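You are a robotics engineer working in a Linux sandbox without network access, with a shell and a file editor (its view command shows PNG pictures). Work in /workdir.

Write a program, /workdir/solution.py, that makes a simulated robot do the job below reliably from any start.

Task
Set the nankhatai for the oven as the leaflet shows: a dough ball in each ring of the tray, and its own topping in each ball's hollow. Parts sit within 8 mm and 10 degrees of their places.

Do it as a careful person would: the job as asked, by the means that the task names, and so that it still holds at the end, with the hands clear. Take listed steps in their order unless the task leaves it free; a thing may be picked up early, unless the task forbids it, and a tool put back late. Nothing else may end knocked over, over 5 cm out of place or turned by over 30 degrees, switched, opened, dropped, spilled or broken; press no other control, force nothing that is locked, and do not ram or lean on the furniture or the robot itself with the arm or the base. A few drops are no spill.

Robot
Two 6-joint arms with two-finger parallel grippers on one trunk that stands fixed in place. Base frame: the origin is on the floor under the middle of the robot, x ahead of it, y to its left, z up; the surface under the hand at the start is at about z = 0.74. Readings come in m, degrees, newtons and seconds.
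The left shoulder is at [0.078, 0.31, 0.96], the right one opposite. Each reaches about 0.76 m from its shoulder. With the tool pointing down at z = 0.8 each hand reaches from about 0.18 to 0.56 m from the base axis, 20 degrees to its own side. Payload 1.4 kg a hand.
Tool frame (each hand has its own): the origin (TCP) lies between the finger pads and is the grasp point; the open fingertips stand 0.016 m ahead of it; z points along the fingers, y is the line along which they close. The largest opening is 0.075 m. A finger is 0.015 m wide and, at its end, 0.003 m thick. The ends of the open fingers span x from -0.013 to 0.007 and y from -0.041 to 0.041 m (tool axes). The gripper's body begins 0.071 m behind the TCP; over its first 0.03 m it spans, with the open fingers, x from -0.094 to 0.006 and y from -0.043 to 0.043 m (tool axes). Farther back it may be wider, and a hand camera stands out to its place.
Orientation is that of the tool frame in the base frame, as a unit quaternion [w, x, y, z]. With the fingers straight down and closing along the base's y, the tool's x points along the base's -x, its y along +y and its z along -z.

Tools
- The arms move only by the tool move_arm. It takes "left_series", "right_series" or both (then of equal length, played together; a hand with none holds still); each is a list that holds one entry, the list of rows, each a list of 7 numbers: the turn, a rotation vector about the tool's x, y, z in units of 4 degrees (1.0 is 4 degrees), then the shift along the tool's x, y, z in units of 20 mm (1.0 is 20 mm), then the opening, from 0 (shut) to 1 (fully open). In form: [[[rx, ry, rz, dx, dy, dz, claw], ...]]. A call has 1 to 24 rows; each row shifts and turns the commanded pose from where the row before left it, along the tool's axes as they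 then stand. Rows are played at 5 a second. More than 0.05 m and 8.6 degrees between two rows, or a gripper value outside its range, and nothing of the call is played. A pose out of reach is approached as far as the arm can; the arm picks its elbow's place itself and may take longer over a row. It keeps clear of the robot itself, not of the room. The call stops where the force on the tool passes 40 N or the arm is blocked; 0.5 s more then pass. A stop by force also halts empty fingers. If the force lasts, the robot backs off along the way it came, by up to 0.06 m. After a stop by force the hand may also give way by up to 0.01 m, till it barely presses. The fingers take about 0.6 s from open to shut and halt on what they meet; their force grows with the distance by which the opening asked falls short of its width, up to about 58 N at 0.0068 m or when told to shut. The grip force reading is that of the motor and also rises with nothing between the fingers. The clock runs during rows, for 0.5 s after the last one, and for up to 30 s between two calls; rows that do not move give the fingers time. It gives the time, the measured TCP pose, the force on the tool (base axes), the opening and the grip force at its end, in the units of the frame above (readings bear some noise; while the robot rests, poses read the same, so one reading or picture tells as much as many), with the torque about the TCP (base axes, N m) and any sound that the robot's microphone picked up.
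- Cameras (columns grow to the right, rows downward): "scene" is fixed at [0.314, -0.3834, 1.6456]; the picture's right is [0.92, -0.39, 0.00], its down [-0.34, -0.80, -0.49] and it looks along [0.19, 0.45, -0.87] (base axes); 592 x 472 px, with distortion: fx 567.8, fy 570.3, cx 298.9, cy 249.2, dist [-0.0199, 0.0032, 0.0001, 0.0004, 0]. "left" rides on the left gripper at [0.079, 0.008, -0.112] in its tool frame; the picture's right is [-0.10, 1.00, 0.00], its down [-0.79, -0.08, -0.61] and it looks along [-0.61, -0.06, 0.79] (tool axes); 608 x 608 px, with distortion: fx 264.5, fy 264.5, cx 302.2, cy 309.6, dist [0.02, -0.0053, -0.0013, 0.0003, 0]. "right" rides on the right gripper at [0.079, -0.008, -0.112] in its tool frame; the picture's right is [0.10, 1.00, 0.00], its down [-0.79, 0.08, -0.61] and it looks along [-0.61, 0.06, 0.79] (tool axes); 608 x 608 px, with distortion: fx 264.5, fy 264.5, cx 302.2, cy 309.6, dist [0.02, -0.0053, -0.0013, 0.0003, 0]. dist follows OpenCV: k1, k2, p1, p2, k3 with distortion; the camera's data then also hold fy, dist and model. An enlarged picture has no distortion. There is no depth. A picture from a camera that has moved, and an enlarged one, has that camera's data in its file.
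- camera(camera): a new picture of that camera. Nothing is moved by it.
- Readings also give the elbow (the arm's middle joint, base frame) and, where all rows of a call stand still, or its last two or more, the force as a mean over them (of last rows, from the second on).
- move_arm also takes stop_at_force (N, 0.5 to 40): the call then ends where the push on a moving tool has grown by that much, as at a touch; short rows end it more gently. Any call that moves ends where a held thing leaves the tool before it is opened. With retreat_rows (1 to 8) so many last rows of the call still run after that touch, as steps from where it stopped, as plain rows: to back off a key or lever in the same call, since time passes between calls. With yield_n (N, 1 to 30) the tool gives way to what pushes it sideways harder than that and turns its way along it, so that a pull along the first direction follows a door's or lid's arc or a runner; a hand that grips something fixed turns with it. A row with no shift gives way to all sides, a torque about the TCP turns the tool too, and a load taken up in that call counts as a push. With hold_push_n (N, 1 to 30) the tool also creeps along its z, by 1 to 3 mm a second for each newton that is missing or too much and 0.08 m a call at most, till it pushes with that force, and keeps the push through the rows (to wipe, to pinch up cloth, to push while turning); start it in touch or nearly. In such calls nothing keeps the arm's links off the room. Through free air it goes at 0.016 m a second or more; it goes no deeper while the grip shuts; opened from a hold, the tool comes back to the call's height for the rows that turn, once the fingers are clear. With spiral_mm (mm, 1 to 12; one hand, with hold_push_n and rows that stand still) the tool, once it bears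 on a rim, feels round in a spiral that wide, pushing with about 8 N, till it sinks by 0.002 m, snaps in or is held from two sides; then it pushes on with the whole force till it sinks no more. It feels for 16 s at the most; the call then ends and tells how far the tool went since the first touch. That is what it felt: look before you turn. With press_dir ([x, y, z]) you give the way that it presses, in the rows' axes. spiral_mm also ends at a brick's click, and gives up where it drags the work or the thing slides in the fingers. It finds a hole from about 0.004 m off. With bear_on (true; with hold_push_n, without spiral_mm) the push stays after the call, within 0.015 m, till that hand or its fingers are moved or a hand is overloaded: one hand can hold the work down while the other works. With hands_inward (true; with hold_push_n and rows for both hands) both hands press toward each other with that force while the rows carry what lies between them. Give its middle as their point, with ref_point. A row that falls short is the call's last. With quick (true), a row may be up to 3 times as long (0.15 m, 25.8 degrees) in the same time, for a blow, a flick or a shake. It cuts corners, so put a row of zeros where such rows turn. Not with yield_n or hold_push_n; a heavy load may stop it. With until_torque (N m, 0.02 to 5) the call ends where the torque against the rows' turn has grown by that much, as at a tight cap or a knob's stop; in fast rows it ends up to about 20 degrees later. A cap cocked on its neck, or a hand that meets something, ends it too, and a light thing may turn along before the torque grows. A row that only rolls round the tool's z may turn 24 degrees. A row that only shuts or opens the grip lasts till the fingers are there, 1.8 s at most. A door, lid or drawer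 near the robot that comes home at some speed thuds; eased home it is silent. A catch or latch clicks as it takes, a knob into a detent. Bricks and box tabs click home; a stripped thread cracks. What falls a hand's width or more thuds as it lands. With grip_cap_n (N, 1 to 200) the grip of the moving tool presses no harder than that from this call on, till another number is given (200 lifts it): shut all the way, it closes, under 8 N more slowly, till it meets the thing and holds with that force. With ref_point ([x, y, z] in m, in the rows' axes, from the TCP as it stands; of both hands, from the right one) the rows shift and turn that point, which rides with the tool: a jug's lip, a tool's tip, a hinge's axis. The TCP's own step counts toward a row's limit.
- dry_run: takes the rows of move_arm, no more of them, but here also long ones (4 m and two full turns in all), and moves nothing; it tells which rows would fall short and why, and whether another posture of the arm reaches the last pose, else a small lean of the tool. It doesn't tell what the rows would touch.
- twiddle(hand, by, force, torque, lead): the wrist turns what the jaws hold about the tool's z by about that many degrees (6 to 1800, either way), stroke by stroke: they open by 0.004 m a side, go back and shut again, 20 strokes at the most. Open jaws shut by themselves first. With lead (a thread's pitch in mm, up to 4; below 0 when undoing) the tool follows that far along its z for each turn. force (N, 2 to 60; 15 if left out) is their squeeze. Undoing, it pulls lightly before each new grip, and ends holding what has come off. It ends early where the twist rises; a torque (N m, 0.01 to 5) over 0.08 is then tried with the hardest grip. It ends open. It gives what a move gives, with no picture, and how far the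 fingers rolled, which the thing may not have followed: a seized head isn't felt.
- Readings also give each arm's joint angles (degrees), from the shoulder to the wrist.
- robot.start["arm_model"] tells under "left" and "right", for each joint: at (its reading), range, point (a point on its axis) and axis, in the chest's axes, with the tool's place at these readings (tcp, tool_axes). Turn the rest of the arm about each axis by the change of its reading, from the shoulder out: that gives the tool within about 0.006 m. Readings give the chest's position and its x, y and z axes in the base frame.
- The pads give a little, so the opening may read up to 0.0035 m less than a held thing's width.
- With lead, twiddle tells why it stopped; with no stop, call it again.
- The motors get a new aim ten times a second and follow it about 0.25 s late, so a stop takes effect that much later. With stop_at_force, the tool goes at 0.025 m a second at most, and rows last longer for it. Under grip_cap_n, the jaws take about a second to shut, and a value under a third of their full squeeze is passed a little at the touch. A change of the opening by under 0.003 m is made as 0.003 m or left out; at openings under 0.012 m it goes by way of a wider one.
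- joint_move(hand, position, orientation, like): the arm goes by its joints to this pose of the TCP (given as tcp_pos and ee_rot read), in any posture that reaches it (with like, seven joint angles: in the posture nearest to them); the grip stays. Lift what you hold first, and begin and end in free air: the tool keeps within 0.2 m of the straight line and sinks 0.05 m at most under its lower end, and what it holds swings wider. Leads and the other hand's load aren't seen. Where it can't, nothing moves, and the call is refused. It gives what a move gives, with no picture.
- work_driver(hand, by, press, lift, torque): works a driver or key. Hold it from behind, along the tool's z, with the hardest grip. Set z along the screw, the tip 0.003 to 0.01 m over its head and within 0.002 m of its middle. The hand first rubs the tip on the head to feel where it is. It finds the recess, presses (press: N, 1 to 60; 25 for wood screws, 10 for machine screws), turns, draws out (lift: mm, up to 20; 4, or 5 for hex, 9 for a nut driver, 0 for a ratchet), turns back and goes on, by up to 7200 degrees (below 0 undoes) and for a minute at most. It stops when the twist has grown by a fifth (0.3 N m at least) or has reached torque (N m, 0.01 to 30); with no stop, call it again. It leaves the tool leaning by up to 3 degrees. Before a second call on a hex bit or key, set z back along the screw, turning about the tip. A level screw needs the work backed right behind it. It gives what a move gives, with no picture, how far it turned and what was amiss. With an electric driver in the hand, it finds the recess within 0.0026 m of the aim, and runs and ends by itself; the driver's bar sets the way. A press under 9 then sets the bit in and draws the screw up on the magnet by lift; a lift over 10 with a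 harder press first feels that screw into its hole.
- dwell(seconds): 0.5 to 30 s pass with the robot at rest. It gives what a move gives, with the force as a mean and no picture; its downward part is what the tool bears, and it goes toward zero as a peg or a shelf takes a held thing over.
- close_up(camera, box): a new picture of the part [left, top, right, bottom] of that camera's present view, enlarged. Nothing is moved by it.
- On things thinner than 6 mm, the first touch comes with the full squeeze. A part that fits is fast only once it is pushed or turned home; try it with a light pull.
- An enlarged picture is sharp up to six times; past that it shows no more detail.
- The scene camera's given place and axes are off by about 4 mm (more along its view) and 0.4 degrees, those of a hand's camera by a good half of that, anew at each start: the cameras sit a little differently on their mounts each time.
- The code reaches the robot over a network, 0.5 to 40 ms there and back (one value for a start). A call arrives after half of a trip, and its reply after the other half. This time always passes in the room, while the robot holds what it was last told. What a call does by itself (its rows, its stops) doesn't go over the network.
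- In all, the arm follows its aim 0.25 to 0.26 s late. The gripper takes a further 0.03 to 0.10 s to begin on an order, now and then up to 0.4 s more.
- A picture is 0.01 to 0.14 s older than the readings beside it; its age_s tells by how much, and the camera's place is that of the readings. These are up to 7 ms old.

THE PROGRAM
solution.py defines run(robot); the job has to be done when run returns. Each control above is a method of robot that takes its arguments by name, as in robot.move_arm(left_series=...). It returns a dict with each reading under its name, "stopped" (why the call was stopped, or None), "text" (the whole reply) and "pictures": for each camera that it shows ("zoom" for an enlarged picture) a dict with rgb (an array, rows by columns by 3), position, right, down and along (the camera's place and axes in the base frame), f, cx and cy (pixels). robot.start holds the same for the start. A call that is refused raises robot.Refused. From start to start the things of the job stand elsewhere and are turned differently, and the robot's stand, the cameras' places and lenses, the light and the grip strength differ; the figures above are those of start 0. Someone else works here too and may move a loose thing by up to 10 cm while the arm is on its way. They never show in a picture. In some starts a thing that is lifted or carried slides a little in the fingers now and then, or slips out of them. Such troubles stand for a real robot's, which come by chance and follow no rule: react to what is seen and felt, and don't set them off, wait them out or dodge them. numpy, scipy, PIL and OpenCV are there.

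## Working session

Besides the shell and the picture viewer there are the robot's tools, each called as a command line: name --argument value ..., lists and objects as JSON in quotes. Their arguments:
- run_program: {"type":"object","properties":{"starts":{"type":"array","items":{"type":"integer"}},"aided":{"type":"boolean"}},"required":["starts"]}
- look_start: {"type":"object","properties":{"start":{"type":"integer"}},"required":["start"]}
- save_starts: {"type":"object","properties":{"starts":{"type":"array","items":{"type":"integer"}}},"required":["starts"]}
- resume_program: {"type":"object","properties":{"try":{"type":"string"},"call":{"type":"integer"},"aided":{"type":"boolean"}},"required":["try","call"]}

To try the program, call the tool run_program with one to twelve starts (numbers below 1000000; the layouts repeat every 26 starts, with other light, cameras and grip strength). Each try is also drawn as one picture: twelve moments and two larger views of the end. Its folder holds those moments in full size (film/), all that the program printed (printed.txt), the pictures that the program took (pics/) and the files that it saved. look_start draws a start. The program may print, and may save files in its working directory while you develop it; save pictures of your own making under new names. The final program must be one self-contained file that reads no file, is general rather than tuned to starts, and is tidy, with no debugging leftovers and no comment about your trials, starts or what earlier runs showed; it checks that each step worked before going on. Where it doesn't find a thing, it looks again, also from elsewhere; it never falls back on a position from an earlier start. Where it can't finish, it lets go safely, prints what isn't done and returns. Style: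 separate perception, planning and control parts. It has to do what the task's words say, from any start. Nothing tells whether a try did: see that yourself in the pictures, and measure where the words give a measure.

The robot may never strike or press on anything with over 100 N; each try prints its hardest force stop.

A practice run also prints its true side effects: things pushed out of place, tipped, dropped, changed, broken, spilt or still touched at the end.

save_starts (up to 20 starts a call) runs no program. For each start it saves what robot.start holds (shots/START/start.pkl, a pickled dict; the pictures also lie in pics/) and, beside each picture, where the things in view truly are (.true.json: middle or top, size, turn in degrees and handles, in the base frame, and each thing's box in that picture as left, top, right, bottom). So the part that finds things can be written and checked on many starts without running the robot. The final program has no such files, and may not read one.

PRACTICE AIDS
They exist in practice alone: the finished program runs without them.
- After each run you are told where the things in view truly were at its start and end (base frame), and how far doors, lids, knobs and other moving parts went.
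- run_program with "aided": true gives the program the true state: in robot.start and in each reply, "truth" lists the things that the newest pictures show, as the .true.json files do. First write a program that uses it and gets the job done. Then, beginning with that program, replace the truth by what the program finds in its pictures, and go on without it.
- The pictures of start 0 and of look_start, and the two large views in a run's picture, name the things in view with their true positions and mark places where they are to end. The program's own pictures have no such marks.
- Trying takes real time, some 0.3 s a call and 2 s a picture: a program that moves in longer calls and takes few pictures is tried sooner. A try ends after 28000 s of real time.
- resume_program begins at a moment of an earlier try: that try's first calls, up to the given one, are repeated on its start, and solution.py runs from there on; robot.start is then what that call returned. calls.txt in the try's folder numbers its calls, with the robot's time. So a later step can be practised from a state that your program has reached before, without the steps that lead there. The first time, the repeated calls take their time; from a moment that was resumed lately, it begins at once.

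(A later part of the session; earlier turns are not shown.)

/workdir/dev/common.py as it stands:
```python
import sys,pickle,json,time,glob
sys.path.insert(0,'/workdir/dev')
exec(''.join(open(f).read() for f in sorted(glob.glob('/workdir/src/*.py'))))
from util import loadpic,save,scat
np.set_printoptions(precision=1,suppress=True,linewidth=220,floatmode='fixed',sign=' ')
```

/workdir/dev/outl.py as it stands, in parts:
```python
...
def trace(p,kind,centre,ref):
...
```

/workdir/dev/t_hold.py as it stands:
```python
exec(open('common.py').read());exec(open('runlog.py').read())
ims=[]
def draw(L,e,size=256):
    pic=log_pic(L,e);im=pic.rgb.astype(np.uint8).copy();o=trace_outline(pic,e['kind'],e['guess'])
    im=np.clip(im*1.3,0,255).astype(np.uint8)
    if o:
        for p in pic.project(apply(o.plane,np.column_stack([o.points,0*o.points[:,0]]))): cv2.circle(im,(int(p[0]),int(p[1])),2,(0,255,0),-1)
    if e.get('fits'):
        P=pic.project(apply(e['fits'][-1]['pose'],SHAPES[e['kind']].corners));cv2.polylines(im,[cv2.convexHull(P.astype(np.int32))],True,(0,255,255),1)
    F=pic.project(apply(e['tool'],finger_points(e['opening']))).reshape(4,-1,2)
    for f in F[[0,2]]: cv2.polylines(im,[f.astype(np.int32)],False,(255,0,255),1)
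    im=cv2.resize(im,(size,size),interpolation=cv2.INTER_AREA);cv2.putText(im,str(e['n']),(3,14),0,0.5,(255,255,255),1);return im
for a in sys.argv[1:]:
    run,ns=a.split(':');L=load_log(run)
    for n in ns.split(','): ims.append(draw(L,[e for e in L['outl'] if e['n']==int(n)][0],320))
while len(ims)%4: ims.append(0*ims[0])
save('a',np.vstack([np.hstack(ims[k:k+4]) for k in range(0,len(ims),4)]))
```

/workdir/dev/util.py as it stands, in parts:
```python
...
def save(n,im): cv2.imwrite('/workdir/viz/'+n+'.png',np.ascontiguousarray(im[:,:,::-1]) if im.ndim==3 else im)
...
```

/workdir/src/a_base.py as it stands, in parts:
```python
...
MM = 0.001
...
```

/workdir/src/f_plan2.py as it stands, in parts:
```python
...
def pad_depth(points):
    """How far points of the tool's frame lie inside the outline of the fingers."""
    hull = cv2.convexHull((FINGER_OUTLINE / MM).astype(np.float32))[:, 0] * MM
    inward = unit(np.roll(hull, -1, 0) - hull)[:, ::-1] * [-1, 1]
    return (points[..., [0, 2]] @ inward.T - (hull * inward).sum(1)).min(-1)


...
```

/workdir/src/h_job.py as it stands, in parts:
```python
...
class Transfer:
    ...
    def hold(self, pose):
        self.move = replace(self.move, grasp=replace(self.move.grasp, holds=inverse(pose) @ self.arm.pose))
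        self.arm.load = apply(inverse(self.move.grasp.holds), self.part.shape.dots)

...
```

```bash
cd /workdir/dev; python t_hold.py 036_start163:692,799,840,861,909,929,953,$(grep -A8 "^\[996" ../runs/036_start163/trace.txt | grep " hold" | head -1 | sed 's/\[\([0-9]*\).*/\1/'); sed -n '405,420p' ../runs/036_start163/trace.txt | sed 's/  */ /g' | cut -c1-160; sed -n '333,345p' ../runs/036_start163/trace.txt | sed 's/  */ /g' | cut -c1-160
```

```text
[996 1948s] PLAN pistachio left w20.2 gap9.0 y80 p-30 r3 r0.79 -> ring None [ 510.0 360.0 753.8] t20 yaw-158 y-68 p47 r-2 drop 3.6 risk 2.70 1.5s
[996 1948s] FREEING None
[999 1958s] remeasure pistachio [-0.8 0.0 0.1] ok 
[1000 1960s] settle True calls 1 miss [ 0.1 0.6 0.7] rot [-0.1 0.2 0.0] elbow 80 F [-2.2, -1.8, 0.9]
[1001 1961s] opening 18.9 -> 19.1 calls 1 0.9s grip 0.2
[1002 1962s] opening 38.2 -> 38.1 calls 1 1.0s grip 0.1
[1003 1963s] opening 17.9 -> 18.3 calls 1 0.9s grip 0.6
[1004 1963s] hold [-0.5 0.2 -0.1] [-0.5 1.1 -1.0] ok w18.3/0.6N t98 
[1008 1966s] hold [-0.1 0.0 -0.1] [-0.1 0.0 0.0] ok w18.3/0.8N t77 
[1012 1976s] hold [ 0.0 -0.1 0.1] [-0.1 -0.0 0.0] ok w18.3/1.0N t22 
[1014 1980s] settle True calls 2 miss [ 0.4 -0.8 0.9] rot [-0.4 -0.4 -0.2] elbow 87 F [-3.2, -2.1, 0.5]
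[1015 1981s] opening 27.2 -> 27.3 calls 1 0.9s grip 0.1
[1021 1992s] inspect pistachio [ 508.6 363.2 753.0] t0 yaw-178 23 
[1021 1992s] PLAN pistachio left w11.4 gap6.0 y2 p37 r1 r0.25 -> ring 6 [ 634.2 145.4 763.0] t0 yaw-178 y2 p37 r1 drop 1.3 risk 0.39 0.5s
[1023 1995s] remeasure pistachio [ 0.2 -0.0 -0.4] ok 
[1025 1999s] settle True calls 2 miss [ 1.0 0.2 -0.1] rot [-0.0 0.0 -0.0] elbow 117 F [-3.3, -1.0, 0.8]
[834 1618s] PLAN pistachio left w20.2 gap6.0 y95 p-34 r2 r0.94 -> ring None [ 360.0 60.0 745.8] t21 yaw-151 y-61 p43 r-3 drop 2.4 risk 2.76 1.4s
[834 1618s] FREEING None
[836 1626s] remeasure pistachio [ 1.0 0.1 0.2] ok 
[838 1630s] settle True calls 2 miss [-0.2 -0.1 0.6] rot [-0.1 0.2 0.2] elbow 85 F [-2.3, -2.0, 1.2]
[839 1631s] opening 18.9 -> 19.6 calls 1 1.0s grip 1.0
[840 1631s] hold [-0.4 0.1 -0.1] [-0.2 0.8 -0.7] ok w19.6/1.0N t98 
[844 1638s] no outline pistachio [ 414.7 90.6 797.7]
[844 1638s] hold LOST [ 0.0 0.0 0.0] [ 0.0 0.0 0.0] w19.4/0.1N t71 
[846 1640s] no outline pistachio [ 413.0 91.5 805.1]
[846 1640s] hold LOST [ 0.0 0.0 0.0] [ 0.0 0.0 0.0] w19.4/0.0N t72 
[848 1646s] opening 27.2 -> 27.5 calls 1 0.9s grip 0.0
[849 1647s] TRANSFER FAILED
[854 1656s] inspect pistachio [ 385.9 417.5 745.6] t98 yaw3 22 
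```

View /workdir/viz/a.png

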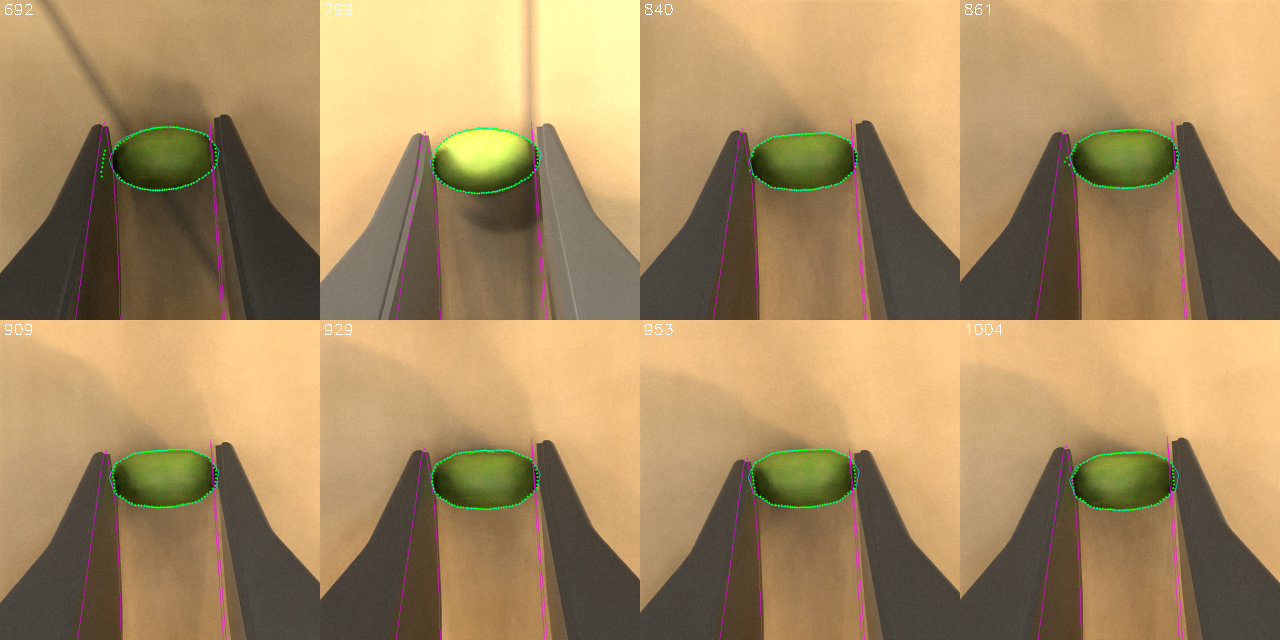

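```bash
cd /workdir/dev; cat > t_pad.py <<'E'
import sys,re,glob,pickle,numpy as np
rows=[]
for d in sorted(glob.glob('/workdir/runs/03[01256]_*')):
    LOG=pickle.load(open(d+'/log.pkl','rb'))
    by={o['n']:o for o in LOG['outl']}
    L=open(d+'/trace.txt').read().split('\n'); kind=None; first=False
    for i,l in enumerate(L):
        m=re.search(r'PLAN (\w+) (\w+) w([\d.]+) gap([\d.]+) y\S+ p(\S+) r(\S+) r([\d.]+)',l)
        if m: kind=m[1]; w=float(m[3]); first=True; side=m[2]
        m=re.search(r'\[(\d+) .*hold.* w([\d.]+)/([\d.]+)N t(\d+)',l)
        if m and kind in('pistachio','almond') and first:
            first=False; o=by.get(int(m[1]))
            if o is None or o['kind']!=kind: continue
            T=o['fits'][-1]['pose'] if o.get('fits') else None
            if T is None: continue
            H=np.linalg.inv(o['tool'])@T; c=H[:3,3]*1000
            align=abs(H[1,0])
            k=i; lost=0
            while k<len(L) and 'inspect' not in L[k]:
                lost|='LOST' in L[k]; k+=1
            pitch=np.degrees(np.arctan2(-o['tool'][2,0],-o['tool'][2,2]))
            rows.append((kind=='almond',align,c[0],c[2],float(m[2]),float(m[3]),float(m[4]),pitch,lost,int(d.split('start')[1]),int(m[1]),o['side']=='left'))
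R=np.array(rows); np.save('/tmp/pad.npy',R); print(len(R))
np.set_printoptions(suppress=True,linewidth=200)
for a,name,full in((0,'pist',20.2),(1,'alm',23.4)):
    S=R[(R[:,0]==a)&(R[:,1]>0.985)]; print(name,'tip to tip',len(S),'lost',S[:,8].sum(), ' across',((R[:,0]==a)&(R[:,1]<0.3)).sum(),'lost',R[(R[:,0]==a)&(R[:,1]<0.3),8].sum(),' oblique',((R[:,0]==a)&(R[:,1]>0.3)&(R[:,1]<0.985)).sum(),'lost',R[(R[:,0]==a)&(R[:,1]>0.3)&(R[:,1]<0.985),8].sum())
    for lo,hi in[(-50,-38),(-38,-25),(-25,-10),(-10,10),(10,25),(25,38),(38,55)]:
        m=(S[:,7]>=lo)&(S[:,7]<hi)
        if m.any(): print('  pitch',lo,hi,m.sum(),'lost',int(S[m,8].sum()),'x %.1f z %.1f'%(S[m,2].mean(),S[m,3].mean()),'contact-full %.2f sd %.2f'%((S[m,4]+S[m,5]/5-full).mean(),(S[m,4]+S[m,5]/5-full).std()),'F %.1f'%S[m,5].mean())
    print(S[S[:,8]>0][:,2:].round(1))
E
python t_pad.py
```

```text
780
pist tip to tip 99 lost 15.0  across 304 lost 9.0  oblique 25 lost 3.0
  pitch -38 -25 28 lost 10 x -1.7 z 14.4 contact-full -0.55 sd 0.36 F 2.2
  pitch -25 -10 9 lost 3 x -0.2 z 14.0 contact-full -0.60 sd 0.31 F 2.4
  pitch -10 10 8 lost 1 x 1.1 z 12.6 contact-full -0.40 sd 0.05 F 2.5
  pitch 10 25 4 lost 0 x 1.3 z 13.8 contact-full -0.37 sd 0.06 F 2.7
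  pitch 25 38 13 lost 0 x 3.3 z 13.0 contact-full -0.38 sd 0.12 F 2.3
  pitch 38 55 37 lost 1 x 3.4 z 13.2 contact-full -0.39 sd 0.18 F 2.4
[[  -0.4   15.6   18.6    1.7   75.   -24.     1.    71.  1147.     0. ]
 [   1.3   13.8   19.2    2.9   78.    -8.2    1.   111.   674.     0. ]
 [  -2.8   13.2   19.2    2.6   99.   -35.     1.   111.   793.     1. ]
 [   0.2   14.9   19.5    1.3   94.   -35.1    1.   133.   907.     1. ]
 [  -2.    14.5   19.8    1.5   92.   -34.8    1.   133.   935.     1. ]
 [   0.3   15.    19.3    1.4   77.   -26.     1.   137.   659.     0. ]
 [   0.5   15.9   19.2    0.6   75.   -18.     1.   160.   748.     1. ]
 [   2.4   15.2   18.9    2.2   98.    44.4    1.   162.   720.     0. ]
 [  -2.    13.6   18.9    2.7  124.   -33.6    1.   163.   692.     1. ]
 [  -0.8   14.2   19.1    1.3  160.   -35.2    1.   163.   799.     1. ]
 [  -2.2   15.    19.6    1.    98.   -33.8    1.   163.   840.     1. ]
 [  -1.    14.4   19.4    1.8   98.   -27.5    1.   163.   861.     1. ]
 [  -1.1   14.9   18.9    0.9   98.   -31.     1.   163.   909.     1. ]
 [  -1.7   14.7   19.1    1.6   96.   -24.7    1.   163.   929.     1. ]
 [   0.2   15.6   18.5    1.4   97.   -30.7    1.   163.   953.     1. ]]
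alm tip to tip 176 lost 13.0  across 170 lost 0.0  oblique 6 lost 2.0
  pitch -50 -38 1 lost 0 x -2.4 z 14.0 contact-full -0.02 sd 0.00 F 3.9
  pitch -38 -25 7 lost 1 x -3.3 z 13.8 contact-full 0.21 sd 0.17 F 4.6
  pitch -25 -10 1 lost 0 x -0.2 z 14.1 contact-full 0.42 sd 0.00 F 7.1
  pitch -10 10 17 lost 3 x -0.7 z 13.4 contact-full -0.11 sd 0.53 F 3.9
  pitch 10 25 15 lost 0 x 3.2 z 13.4 contact-full 0.10 sd 0.11 F 4.0
  pitch 25 38 62 lost 4 x 3.8 z 13.2 contact-full 0.13 sd 0.22 F 4.3
  pitch 38 55 73 lost 5 x 3.5 z 13.3 contact-full 0.14 sd 1.04 F 4.8
[[ -0.5  14.5  22.5   3.7  73.   -4.2   1.   52.  439.    0. ]
 [  4.8  15.6  21.9   0.9  72.   30.2   1.   53.  435.    0. ]
 [ -1.9  15.4  21.3   0.8   1.    9.1   1.   53.  625.    0. ]
 [ -1.1  18.4  20.8   2.   35.   44.6   1.   53.  647.    0. ]
 [  3.4  14.4  22.6   3.7 179.   49.7   1.   71.  507.    1. ]
 [  2.6  13.3  22.6   4.3   1.   27.6   1.   71.  805.    1. ]
 [  5.2  14.7  22.4   4.6  72.   49.4   1.  108.  503.    0. ]
 [ -5.   13.1  22.8   3.6 101.  -29.5   1.  131.  537.    0. ]
 [  4.2  13.9  22.6   4.2   0.   31.3   1.  135.  471.    1. ]
 [  3.9  13.   22.7   3.7   1.   48.6   1.  147.  460.    0. ]
 [  2.5  15.1  21.6   0.9   0.   44.1   1.  157.  544.    0. ]
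 [  4.6  15.2  22.4   2.6  71.    8.8   1.  170.  585.    0. ]
 [  3.6  13.8  22.6   4.5   0.   33.2   1.  173.  477.    1. ]]
```

```bash
cd /workdir/dev; cat > t_pad2.py <<'E'
exec(open('common.py').read())
R=np.load('/tmp/pad.npy')
D=pad_depth(np.column_stack([R[:,2],0*R[:,2],R[:,3]])*MM)/MM
for name,m0 in (('pist tip',(R[:,0]==0)&(R[:,1]>0.9)),('alm tip',(R[:,0]==1)&(R[:,1]>0.9)),('pist across',(R[:,0]==0)&(R[:,1]<0.3)),('alm across',(R[:,0]==1)&(R[:,1]<0.3))):
    print(name)
    for lo,hi in [(-9,0.5),(0.5,1),(1,1.5),(1.5,2),(2,2.5),(2.5,3),(3,3.5),(3.5,4.5),(4.5,20)]:
        m=m0&(D>=lo)&(D<hi)
        if m.any(): print('  depth',lo,hi,m.sum(),'lost',int(R[m,8].sum()),' neg pitch',(m&(R[:,7]<-5)).sum(),int(R[m&(R[:,7]<-5),8].sum()))
m=(R[:,0]==0)&(R[:,1]<0.3)&(R[:,8]>0); print(np.column_stack([R[m,2:],D[m]]).round(1))
E
python t_pad2.py
```

```text
pist tip
  depth -9 0.5 5 lost 3  neg pitch 4 3
  depth 0.5 1 5 lost 2  neg pitch 3 1
  depth 1 1.5 16 lost 5  neg pitch 10 5
  depth 1.5 2 17 lost 2  neg pitch 6 2
  depth 2 2.5 22 lost 2  neg pitch 8 2
  depth 2.5 3 23 lost 1  neg pitch 6 1
  depth 3 3.5 16 lost 0  neg pitch 1 0
  depth 3.5 4.5 4 lost 0  neg pitch 1 0
alm tip
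  depth -9 0.5 3 lost 2  neg pitch 0 0
  depth 0.5 1 7 lost 4  neg pitch 1 0
  depth 1 1.5 16 lost 2  neg pitch 0 0
  depth 1.5 2 35 lost 2  neg pitch 3 0
  depth 2 2.5 40 lost 3  neg pitch 4 1
  depth 2.5 3 51 lost 2  neg pitch 3 0
  depth 3 3.5 19 lost 0  neg pitch 0 0
  depth 3.5 4.5 9 lost 0  neg pitch 0 0
pist across
  depth -9 0.5 27 lost 5  neg pitch 12 2
  depth 0.5 1 17 lost 0  neg pitch 4 0
  depth 1 1.5 13 lost 2  neg pitch 4 1
  depth 1.5 2 35 lost 0  neg pitch 10 0
  depth 2 2.5 48 lost 0  neg pitch 9 0
  depth 2.5 3 58 lost 2  neg pitch 12 0
  depth 3 3.5 49 lost 0  neg pitch 12 0
  depth 3.5 4.5 54 lost 0  neg pitch 22 0
  depth 4.5 20 3 lost 0  neg pitch 2 0
alm across
  depth -9 0.5 26 lost 0  neg pitch 0 0
  depth 0.5 1 23 lost 0  neg pitch 2 0
  depth 1 1.5 30 lost 0  neg pitch 8 0
  depth 1.5 2 24 lost 0  neg pitch 4 0
  depth 2 2.5 30 lost 0  neg pitch 10 0
  depth 2.5 3 18 lost 0  neg pitch 4 0
  depth 3 3.5 10 lost 0  neg pitch 2 0
  depth 3.5 4.5 8 lost 0  neg pitch 1 0
  depth 4.5 20 1 lost 0  neg pitch 0 0
[[   4.2   11.0    9.1   19.9    1.0   28.5    1.0  111.0  886.0    1.0    2.6]
 [  -0.8   19.6    8.6   18.5  178.0   46.1    1.0  133.0  724.0    0.0   -3.6]
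 [   5.1   13.3    8.0   21.8   90.0   39.2    1.0  133.0 1318.0    1.0    1.3]
 [  -7.0   14.2    9.0    2.3  126.0  -18.5    1.0  137.0  933.0    1.0    0.4]
 [  -4.9   14.9    9.8    1.9  125.0  -26.0    1.0  137.0  982.0    1.0    1.1]
 [   1.1   13.4    8.0   22.0   88.0   -4.3    1.0  143.0  852.0    0.0    2.6]
 [   0.6   17.5    7.7    0.6    0.0   -0.1    1.0  153.0 1185.0    1.0   -1.5]
 [   1.8   15.9    9.7    1.9    1.0    0.8    1.0  162.0 1775.0    1.0    0.1]
 [  -3.5   16.5    8.9    0.6    0.0   -5.6    1.0  162.0 1799.0    1.0   -0.5]]
```

```bash
cd /workdir; python - <<'E'
import re,glob,numpy as np,collections
C=collections.Counter()
for f in sorted(glob.glob('/workdir/runs/03[01256]*/trace.txt')):
    L=open(f).read().split('\n')
    for i,l in enumerate(L):
        m=re.search(r'PLAN (almond|pistachio|cherry) \w+ w([\d.]+) .*-> ring (\d).*drop ([\d.]+)',l)
        if not m: continue
        k=i+1; slid=0; bad=0; fail=False; txt=[]
        while k<len(L) and 'inspect' not in L[k] and ' PLAN ' not in L[k]:
            h=re.search(r'hold \[([^\]]*)\] \[([^\]]*)\] (\S*) w(\S+)',L[k])
            if h:
                d=np.linalg.norm(list(map(float,h[1].replace('-',' -').split())))
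                if h[3]=='BAD,ok' : slid=max(slid,d); txt.append(h[1]+'|'+h[2]+' '+h[4])
                bad+=h[3].endswith('BAD')
            fail|='FAILED' in L[k] or 'TWIST' in L[k] or 'FREEING (' in L[k] or 'ADAPT' in L[k]; k+=1
        if fail or k>=len(L): continue
        r=re.search(r'PLACE off \[([^\]]*)\] turn ([\d.]+) ring (\w+)',L[k])
        res='none' if not r else 'ok' if r[3]!='None' else 'tilted' if int(re.search(r'\] t(\d+)',L[k])[1])>25 else 'off'
        C[m[1],'slid' if slid>1.5 else 'bad' if bad else 'clean',res]+=1
        if slid>1.5 or res in('tilted','none'): print(f.split('/')[3],L[k][:8],m[1],'w',m[2],'drop',m[4],'bad',bad,res,txt,r and (r[1],r[2]))
for k in sorted(C): print(k,C[k])
E
```

```text
030_start55 [691 127 pistachio w 11.4 drop 0.9 bad 0 tilted [] ('-4.0 -3.4  0.8', '41.4')
030_start60 [774 149 pistachio w 11.4 drop 0.9 bad 0 tilted [] ('-3.8 -1.1  0.9', '42.4')
030_start61 [811 146 pistachio w 20.2 drop 2.9 bad 0 tilted [] ('-9.5 -1.2  0.8', '76.5')
030_start65 [735 136 pistachio w 11.4 drop 1.5 bad 0 tilted [] (' 1.9 -0.1  0.9', '42.6')
030_start65 [758 140 pistachio w 11.5 drop 5.6 bad 0 tilted [] (' 5.0  0.8  0.8', '77.0')
030_start71 [1187 22 pistachio w 20.2 drop 4.9 bad 0 tilted [] ('-9.1 -0.4  0.8', '77.7')
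030_start73 [381 710 almond w 13.8 drop 0.8 bad 0 tilted [' 3.0 -0.1 -3.3|-0.3 -3.7  2.0 13.0/3.7N'] ('-1.2 -5.9  2.1', '71.4')
030_start75 [736 137 almond w 23.4 drop 2.9 bad 0 none [] None
031_start106 [425 806 almond w 23.4 drop 2.9 bad 0 ok [' 1.3  0.0 -0.9| 6.9  2.9 -2.1 22.6/2.6N'] ('-3.5  1.2 -0.0', '6.1')
031_start108 [641 125 almond w 23.4 drop 3.0 bad 0 none [] None
031_start110 [413 804 almond w 13.8 drop 3.0 bad 0 none [] None
031_start110 [467 905 almond w 23.4 drop 3.0 bad 0 none [] None
031_start110 [495 955 almond w 23.4 drop 3.0 bad 0 none [] None
031_start111 [399 781 almond w 23.4 drop 3.5 bad 0 tilted [] ('-2.6  4.5  2.1', '70.9')
031_start115 [777 151 pistachio w 11.4 drop 1.2 bad 0 ok [' 0.8  1.2 -4.1|11.6 -6.6 -0.2 10.5/2.5N'] ('-0.7  3.2 -0.0', '4.8')
031_start116 [523 101 cherry w 17.8 drop 4.1 bad 0 none [] None
031_start120 [764 149 pistachio w 11.4 drop 1.5 bad 1 ok [' 1.7  1.8 -2.0| 0.9 -1.7 -1.1 10.4/3.3N'] ('-0.1  1.4 -0.0', '2.9')
032_start137 [700 143 pistachio w 20.2 drop 4.1 bad 0 tilted [] ('-0.2 -8.3  0.5', '125.2')
032_start138 [800 160 pistachio w 11.4 drop 1.4 bad 0 ok [' 0.3  0.5 -2.5| 6.2 -3.3  0.1 10.7/2.3N'] (' 0.9  0.6 -0.0', '0.1')
032_start139 [672 137 pistachio w 11.4 drop 1.4 bad 0 ok [' 0.2  1.9 -3.4| 7.9 -0.6  0.1 10.6/2.8N'] (' 0.5  3.4 -0.0', '1.5')
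032_start143 [630 132 pistachio w 11.4 drop 1.4 bad 0 tilted [] ('-4.1  0.5  0.9', '42.6')
032_start144 [666 138 pistachio w 11.4 drop 1.1 bad 0 ok ['-0.9 -1.5 -1.9| 3.7  0.3  0.7 10.3/2.8N'] ('-1.4  1.8 -0.0', '1.1')
035_start152 [704 140 pistachio w 11.4 drop 1.2 bad 0 tilted [] (' 3.6  1.7  0.9', '41.8')
035_start153 [1150 23 pistachio w 11.4 drop 1.4 bad 0 tilted [] ('-5.7 -0.6  0.9', '41.4')
035_start157 [623 126 almond w 23.4 drop 2.9 bad 0 ok ['-0.1  1.2  0.7|-13.6   1.3  -2.5 22.7/5.1N', ' 2.7 -0.2 -1.2| 0.8 13.7 -1.1 22.7/4.9N'] ('-3.1 -1.1  0.0', '2.2')
035_start161 [565 117 cherry w 17.8 drop 6.1 bad 0 tilted [] ('-2.3  1.8 -3.6', '101.2')
036_start162 [373 732 almond w 13.8 drop 2.1 bad 0 none [] None
036_start162 [783 152 pistachio w 11.4 drop 1.7 bad 0 tilted [' 1.1  3.6 -5.2| 8.7  0.4  1.8 10.5/1.8N'] (' 2.8  1.8  0.8', '76.7')
036_start162 [1231 23 pistachio w 20.2 drop 5.6 bad 0 tilted [] ('-7.1  1.8  0.6', '100.3')
036_start162 [1443 27 pistachio w 11.4 drop 0.8 bad 0 off [' 0.1 -0.2 -1.6| 6.9 -0.0  0.2 10.8/3.2N'] ('-1.9 -2.6 -0.0', '0.1')
036_start162 [1504 28 pistachio w 11.4 drop 0.8 bad 0 off [' 1.5 -1.4 -8.7|-6.3 -0.0 -0.4 10.3/0.0N'] ('-0.9  0.4 -0.0', '3.6')
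036_start164 [404 768 almond w 23.4 drop 2.9 bad 0 ok [' 1.9 -0.2 -1.5| 5.2 -0.1 -2.5 22.6/2.1N'] ('-0.7 -2.3 -0.0', '3.4')
036_start164 [514 985 almond w 23.4 drop 3.0 bad 0 ok [' 2.2 -0.2 -1.1| 6.4  0.8 -1.6 22.3/2.5N'] ('-5.3  0.7  0.0', '3.1')
036_start167 [798 157 pistachio w 11.4 drop 0.8 bad 0 ok [' 0.8  0.9 -3.0|10.5 -4.5  0.6 10.6/1.5N'] (' 0.9 -0.2 -0.0', '6.2')
036_start168 [669 134 pistachio w 11.4 drop 0.9 bad 0 ok [' 0.7  0.5 -2.9|10.8 -6.1 -0.0 10.5/1.9N'] (' 0.2  1.5 -0.0', '1.4')
036_start168 [745 148 pistachio w 11.4 drop 1.4 bad 0 ok [' 0.0  0.9 -2.3| 5.2 -0.6  0.3 10.9/1.4N'] ('-0.4 -0.9 -0.0', '3.6')
036_start170 [815 158 pistachio w 11.4 drop 1.4 bad 0 ok [' 4.3  0.2 -0.8| 0.3 -1.1  1.2 10.4/3.2N'] (' 0.2  3.5 -0.0', '0.7')
036_start171 [762 153 cherry w 18.0 drop 2.9 bad 0 none [] None
('almond', 'bad', 'off') 3
('almond', 'bad', 'ok') 10
('almond', 'clean', 'none') 6
('almond', 'clean', 'off') 12
('almond', 'clean', 'ok') 142
('almond', 'clean', 'tilted') 1
('almond', 'slid', 'ok') 4
('almond', 'slid', 'tilted') 1
('cherry', 'clean', 'none') 2
('cherry', 'clean', 'off') 2
('cherry', 'clean', 'ok') 176
('cherry', 'clean', 'tilted') 1
('pistachio', 'bad', 'off') 4
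('pistachio', 'bad', 'ok') 25
('pistachio', 'clean', 'off') 6
('pistachio', 'clean', 'ok') 139
('pistachio', 'clean', 'tilted') 11
('pistachio', 'slid', 'off') 2
('pistachio', 'slid', 'ok') 9
('pistachio', 'slid', 'tilted') 1
```

```bash
cd /workdir; python - <<'E'
import re,glob,numpy as np,collections
rows=[]
for f in sorted(glob.glob('/workdir/runs/03[01256]*/trace.txt')):
    L=open(f).read().split('\n')
    for i,l in enumerate(L):
        m=re.search(r'PLAN (almond|pistachio|cherry) \w+ w([\d.]+) .*-> ring (\d).*drop ([\d.]+) risk ([\d.]+)',l)
        if not m: continue
        k=i+1; fail=False
        while k<len(L) and 'inspect' not in L[k] and ' PLAN ' not in L[k]:
            fail|='FAILED' in L[k] or 'TWIST' in L[k] or 'FREEING (' in L[k] or 'ADAPT' in L[k]; k+=1
        if fail or k>=len(L): continue
        r=re.search(r'PLACE off \[([^\]]*)\] turn ([\d.]+) ring (\w+)',L[k])
        res='none' if not r else 'ok' if r[3]!='None' else 'tilted' if int(re.search(r'\] t(\d+)',L[k])[1])>25 else 'off'
        if res=='none': print(f.split('/')[3],re.sub(' +',' ',L[k])[:120],'||',re.sub(' +',' ',[x for x in L[k+1:k+6] if 'inspect' in x][0])[:130] if any('inspect' in x for x in L[k+1:k+6]) else '')
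        rows.append((m[1],float(m[2])>19,float(m[4]),res))
C=collections.Counter((r[0],r[1],min(int(r[2]/1.25),4)*1.25,r[3]) for r in rows)
for k in sorted(C): print(k,C[k])
E
```

```text
030_start75 [736 1371s] inspect almond [ 357.7 544.8 744.5] t0 yaw46 27 | err [ 1.4 2.2 0.5] true t0 dyaw -1  || 
031_start108 [641 1250s] PLAN almond left w13.8 gap9.0 y44 p-12 r0 r0.16 -> ring 0 [ 589.8 340.4 762.5] t5 yaw-89 y-89 p-12 r5 drop 2 || 
031_start110 [413 804s] inspect almond [ 573.0 -112.7 752.5] t0 yaw93 21 | err [ 1.0 1.0 0.5] true t0 dyaw 0  || 
031_start110 [467 905s] inspect almond [ 328.6 29.2 744.5] t0 yaw135 35 | err [ 0.0 -1.9 0.5] true t0 dyaw 0  || 
031_start110 [495 955s] inspect almond [ 328.3 29.4 744.5] t0 yaw135 34 | err [ 0.8 -1.5 0.5] true t0 dyaw -0  || 
031_start116 [523 1016s] inspect cherry [ 331.7 358.8 749.1] t88 yaw-94 38 | err [-0.1 0.0 0.1] true t90 dyaw 0  || 
036_start162 [373 732s] inspect almond [519.5 -56.4 752.5] t0 yaw18 23  || 
036_start171 [762 1532s] inspect cherry [ 519.5 -192.0 755.0] t0 yaw0 53  || 
('almond', False, 0.0, 'tilted') 1
('almond', False, 1.25, 'none') 1
('almond', False, 1.25, 'off') 1
('almond', False, 1.25, 'ok') 16
('almond', False, 2.5, 'none') 1
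('almond', False, 2.5, 'off') 5
('almond', False, 2.5, 'ok') 32
('almond', False, 3.75, 'off') 1
('almond', False, 5.0, 'off') 1
('almond', True, 1.25, 'ok') 4
('almond', True, 2.5, 'none') 4
('almond', True, 2.5, 'off') 6
('almond', True, 2.5, 'ok') 103
('almond', True, 2.5, 'tilted') 1
('almond', True, 3.75, 'off') 1
('almond', True, 3.75, 'ok') 1
('cherry', False, 0.0, 'ok') 3
('cherry', False, 1.25, 'ok') 34
('cherry', False, 2.5, 'none') 1
('cherry', False, 2.5, 'ok') 126
('cherry', False, 3.75, 'none') 1
('cherry', False, 3.75, 'off') 1
('cherry', False, 3.75, 'ok') 9
('cherry', False, 5.0, 'off') 1
('cherry', False, 5.0, 'ok') 4
('cherry', False, 5.0, 'tilted') 1
('pistachio', False, 0.0, 'off') 9
('pistachio', False, 0.0, 'ok') 65
('pistachio', False, 0.0, 'tilted') 3
('pistachio', False, 1.25, 'off') 3
('pistachio', False, 1.25, 'ok') 101
('pistachio', False, 1.25, 'tilted') 4
('pistachio', False, 3.75, 'ok') 2
('pistachio', False, 5.0, 'ok') 1
('pistachio', False, 5.0, 'tilted') 1
('pistachio', True, 2.5, 'ok') 1
('pistachio', True, 2.5, 'tilted') 1
('pistachio', True, 3.75, 'ok') 2
('pistachio', True, 3.75, 'tilted') 2
('pistachio', True, 5.0, 'ok') 1
('pistachio', True, 5.0, 'tilted') 1
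```

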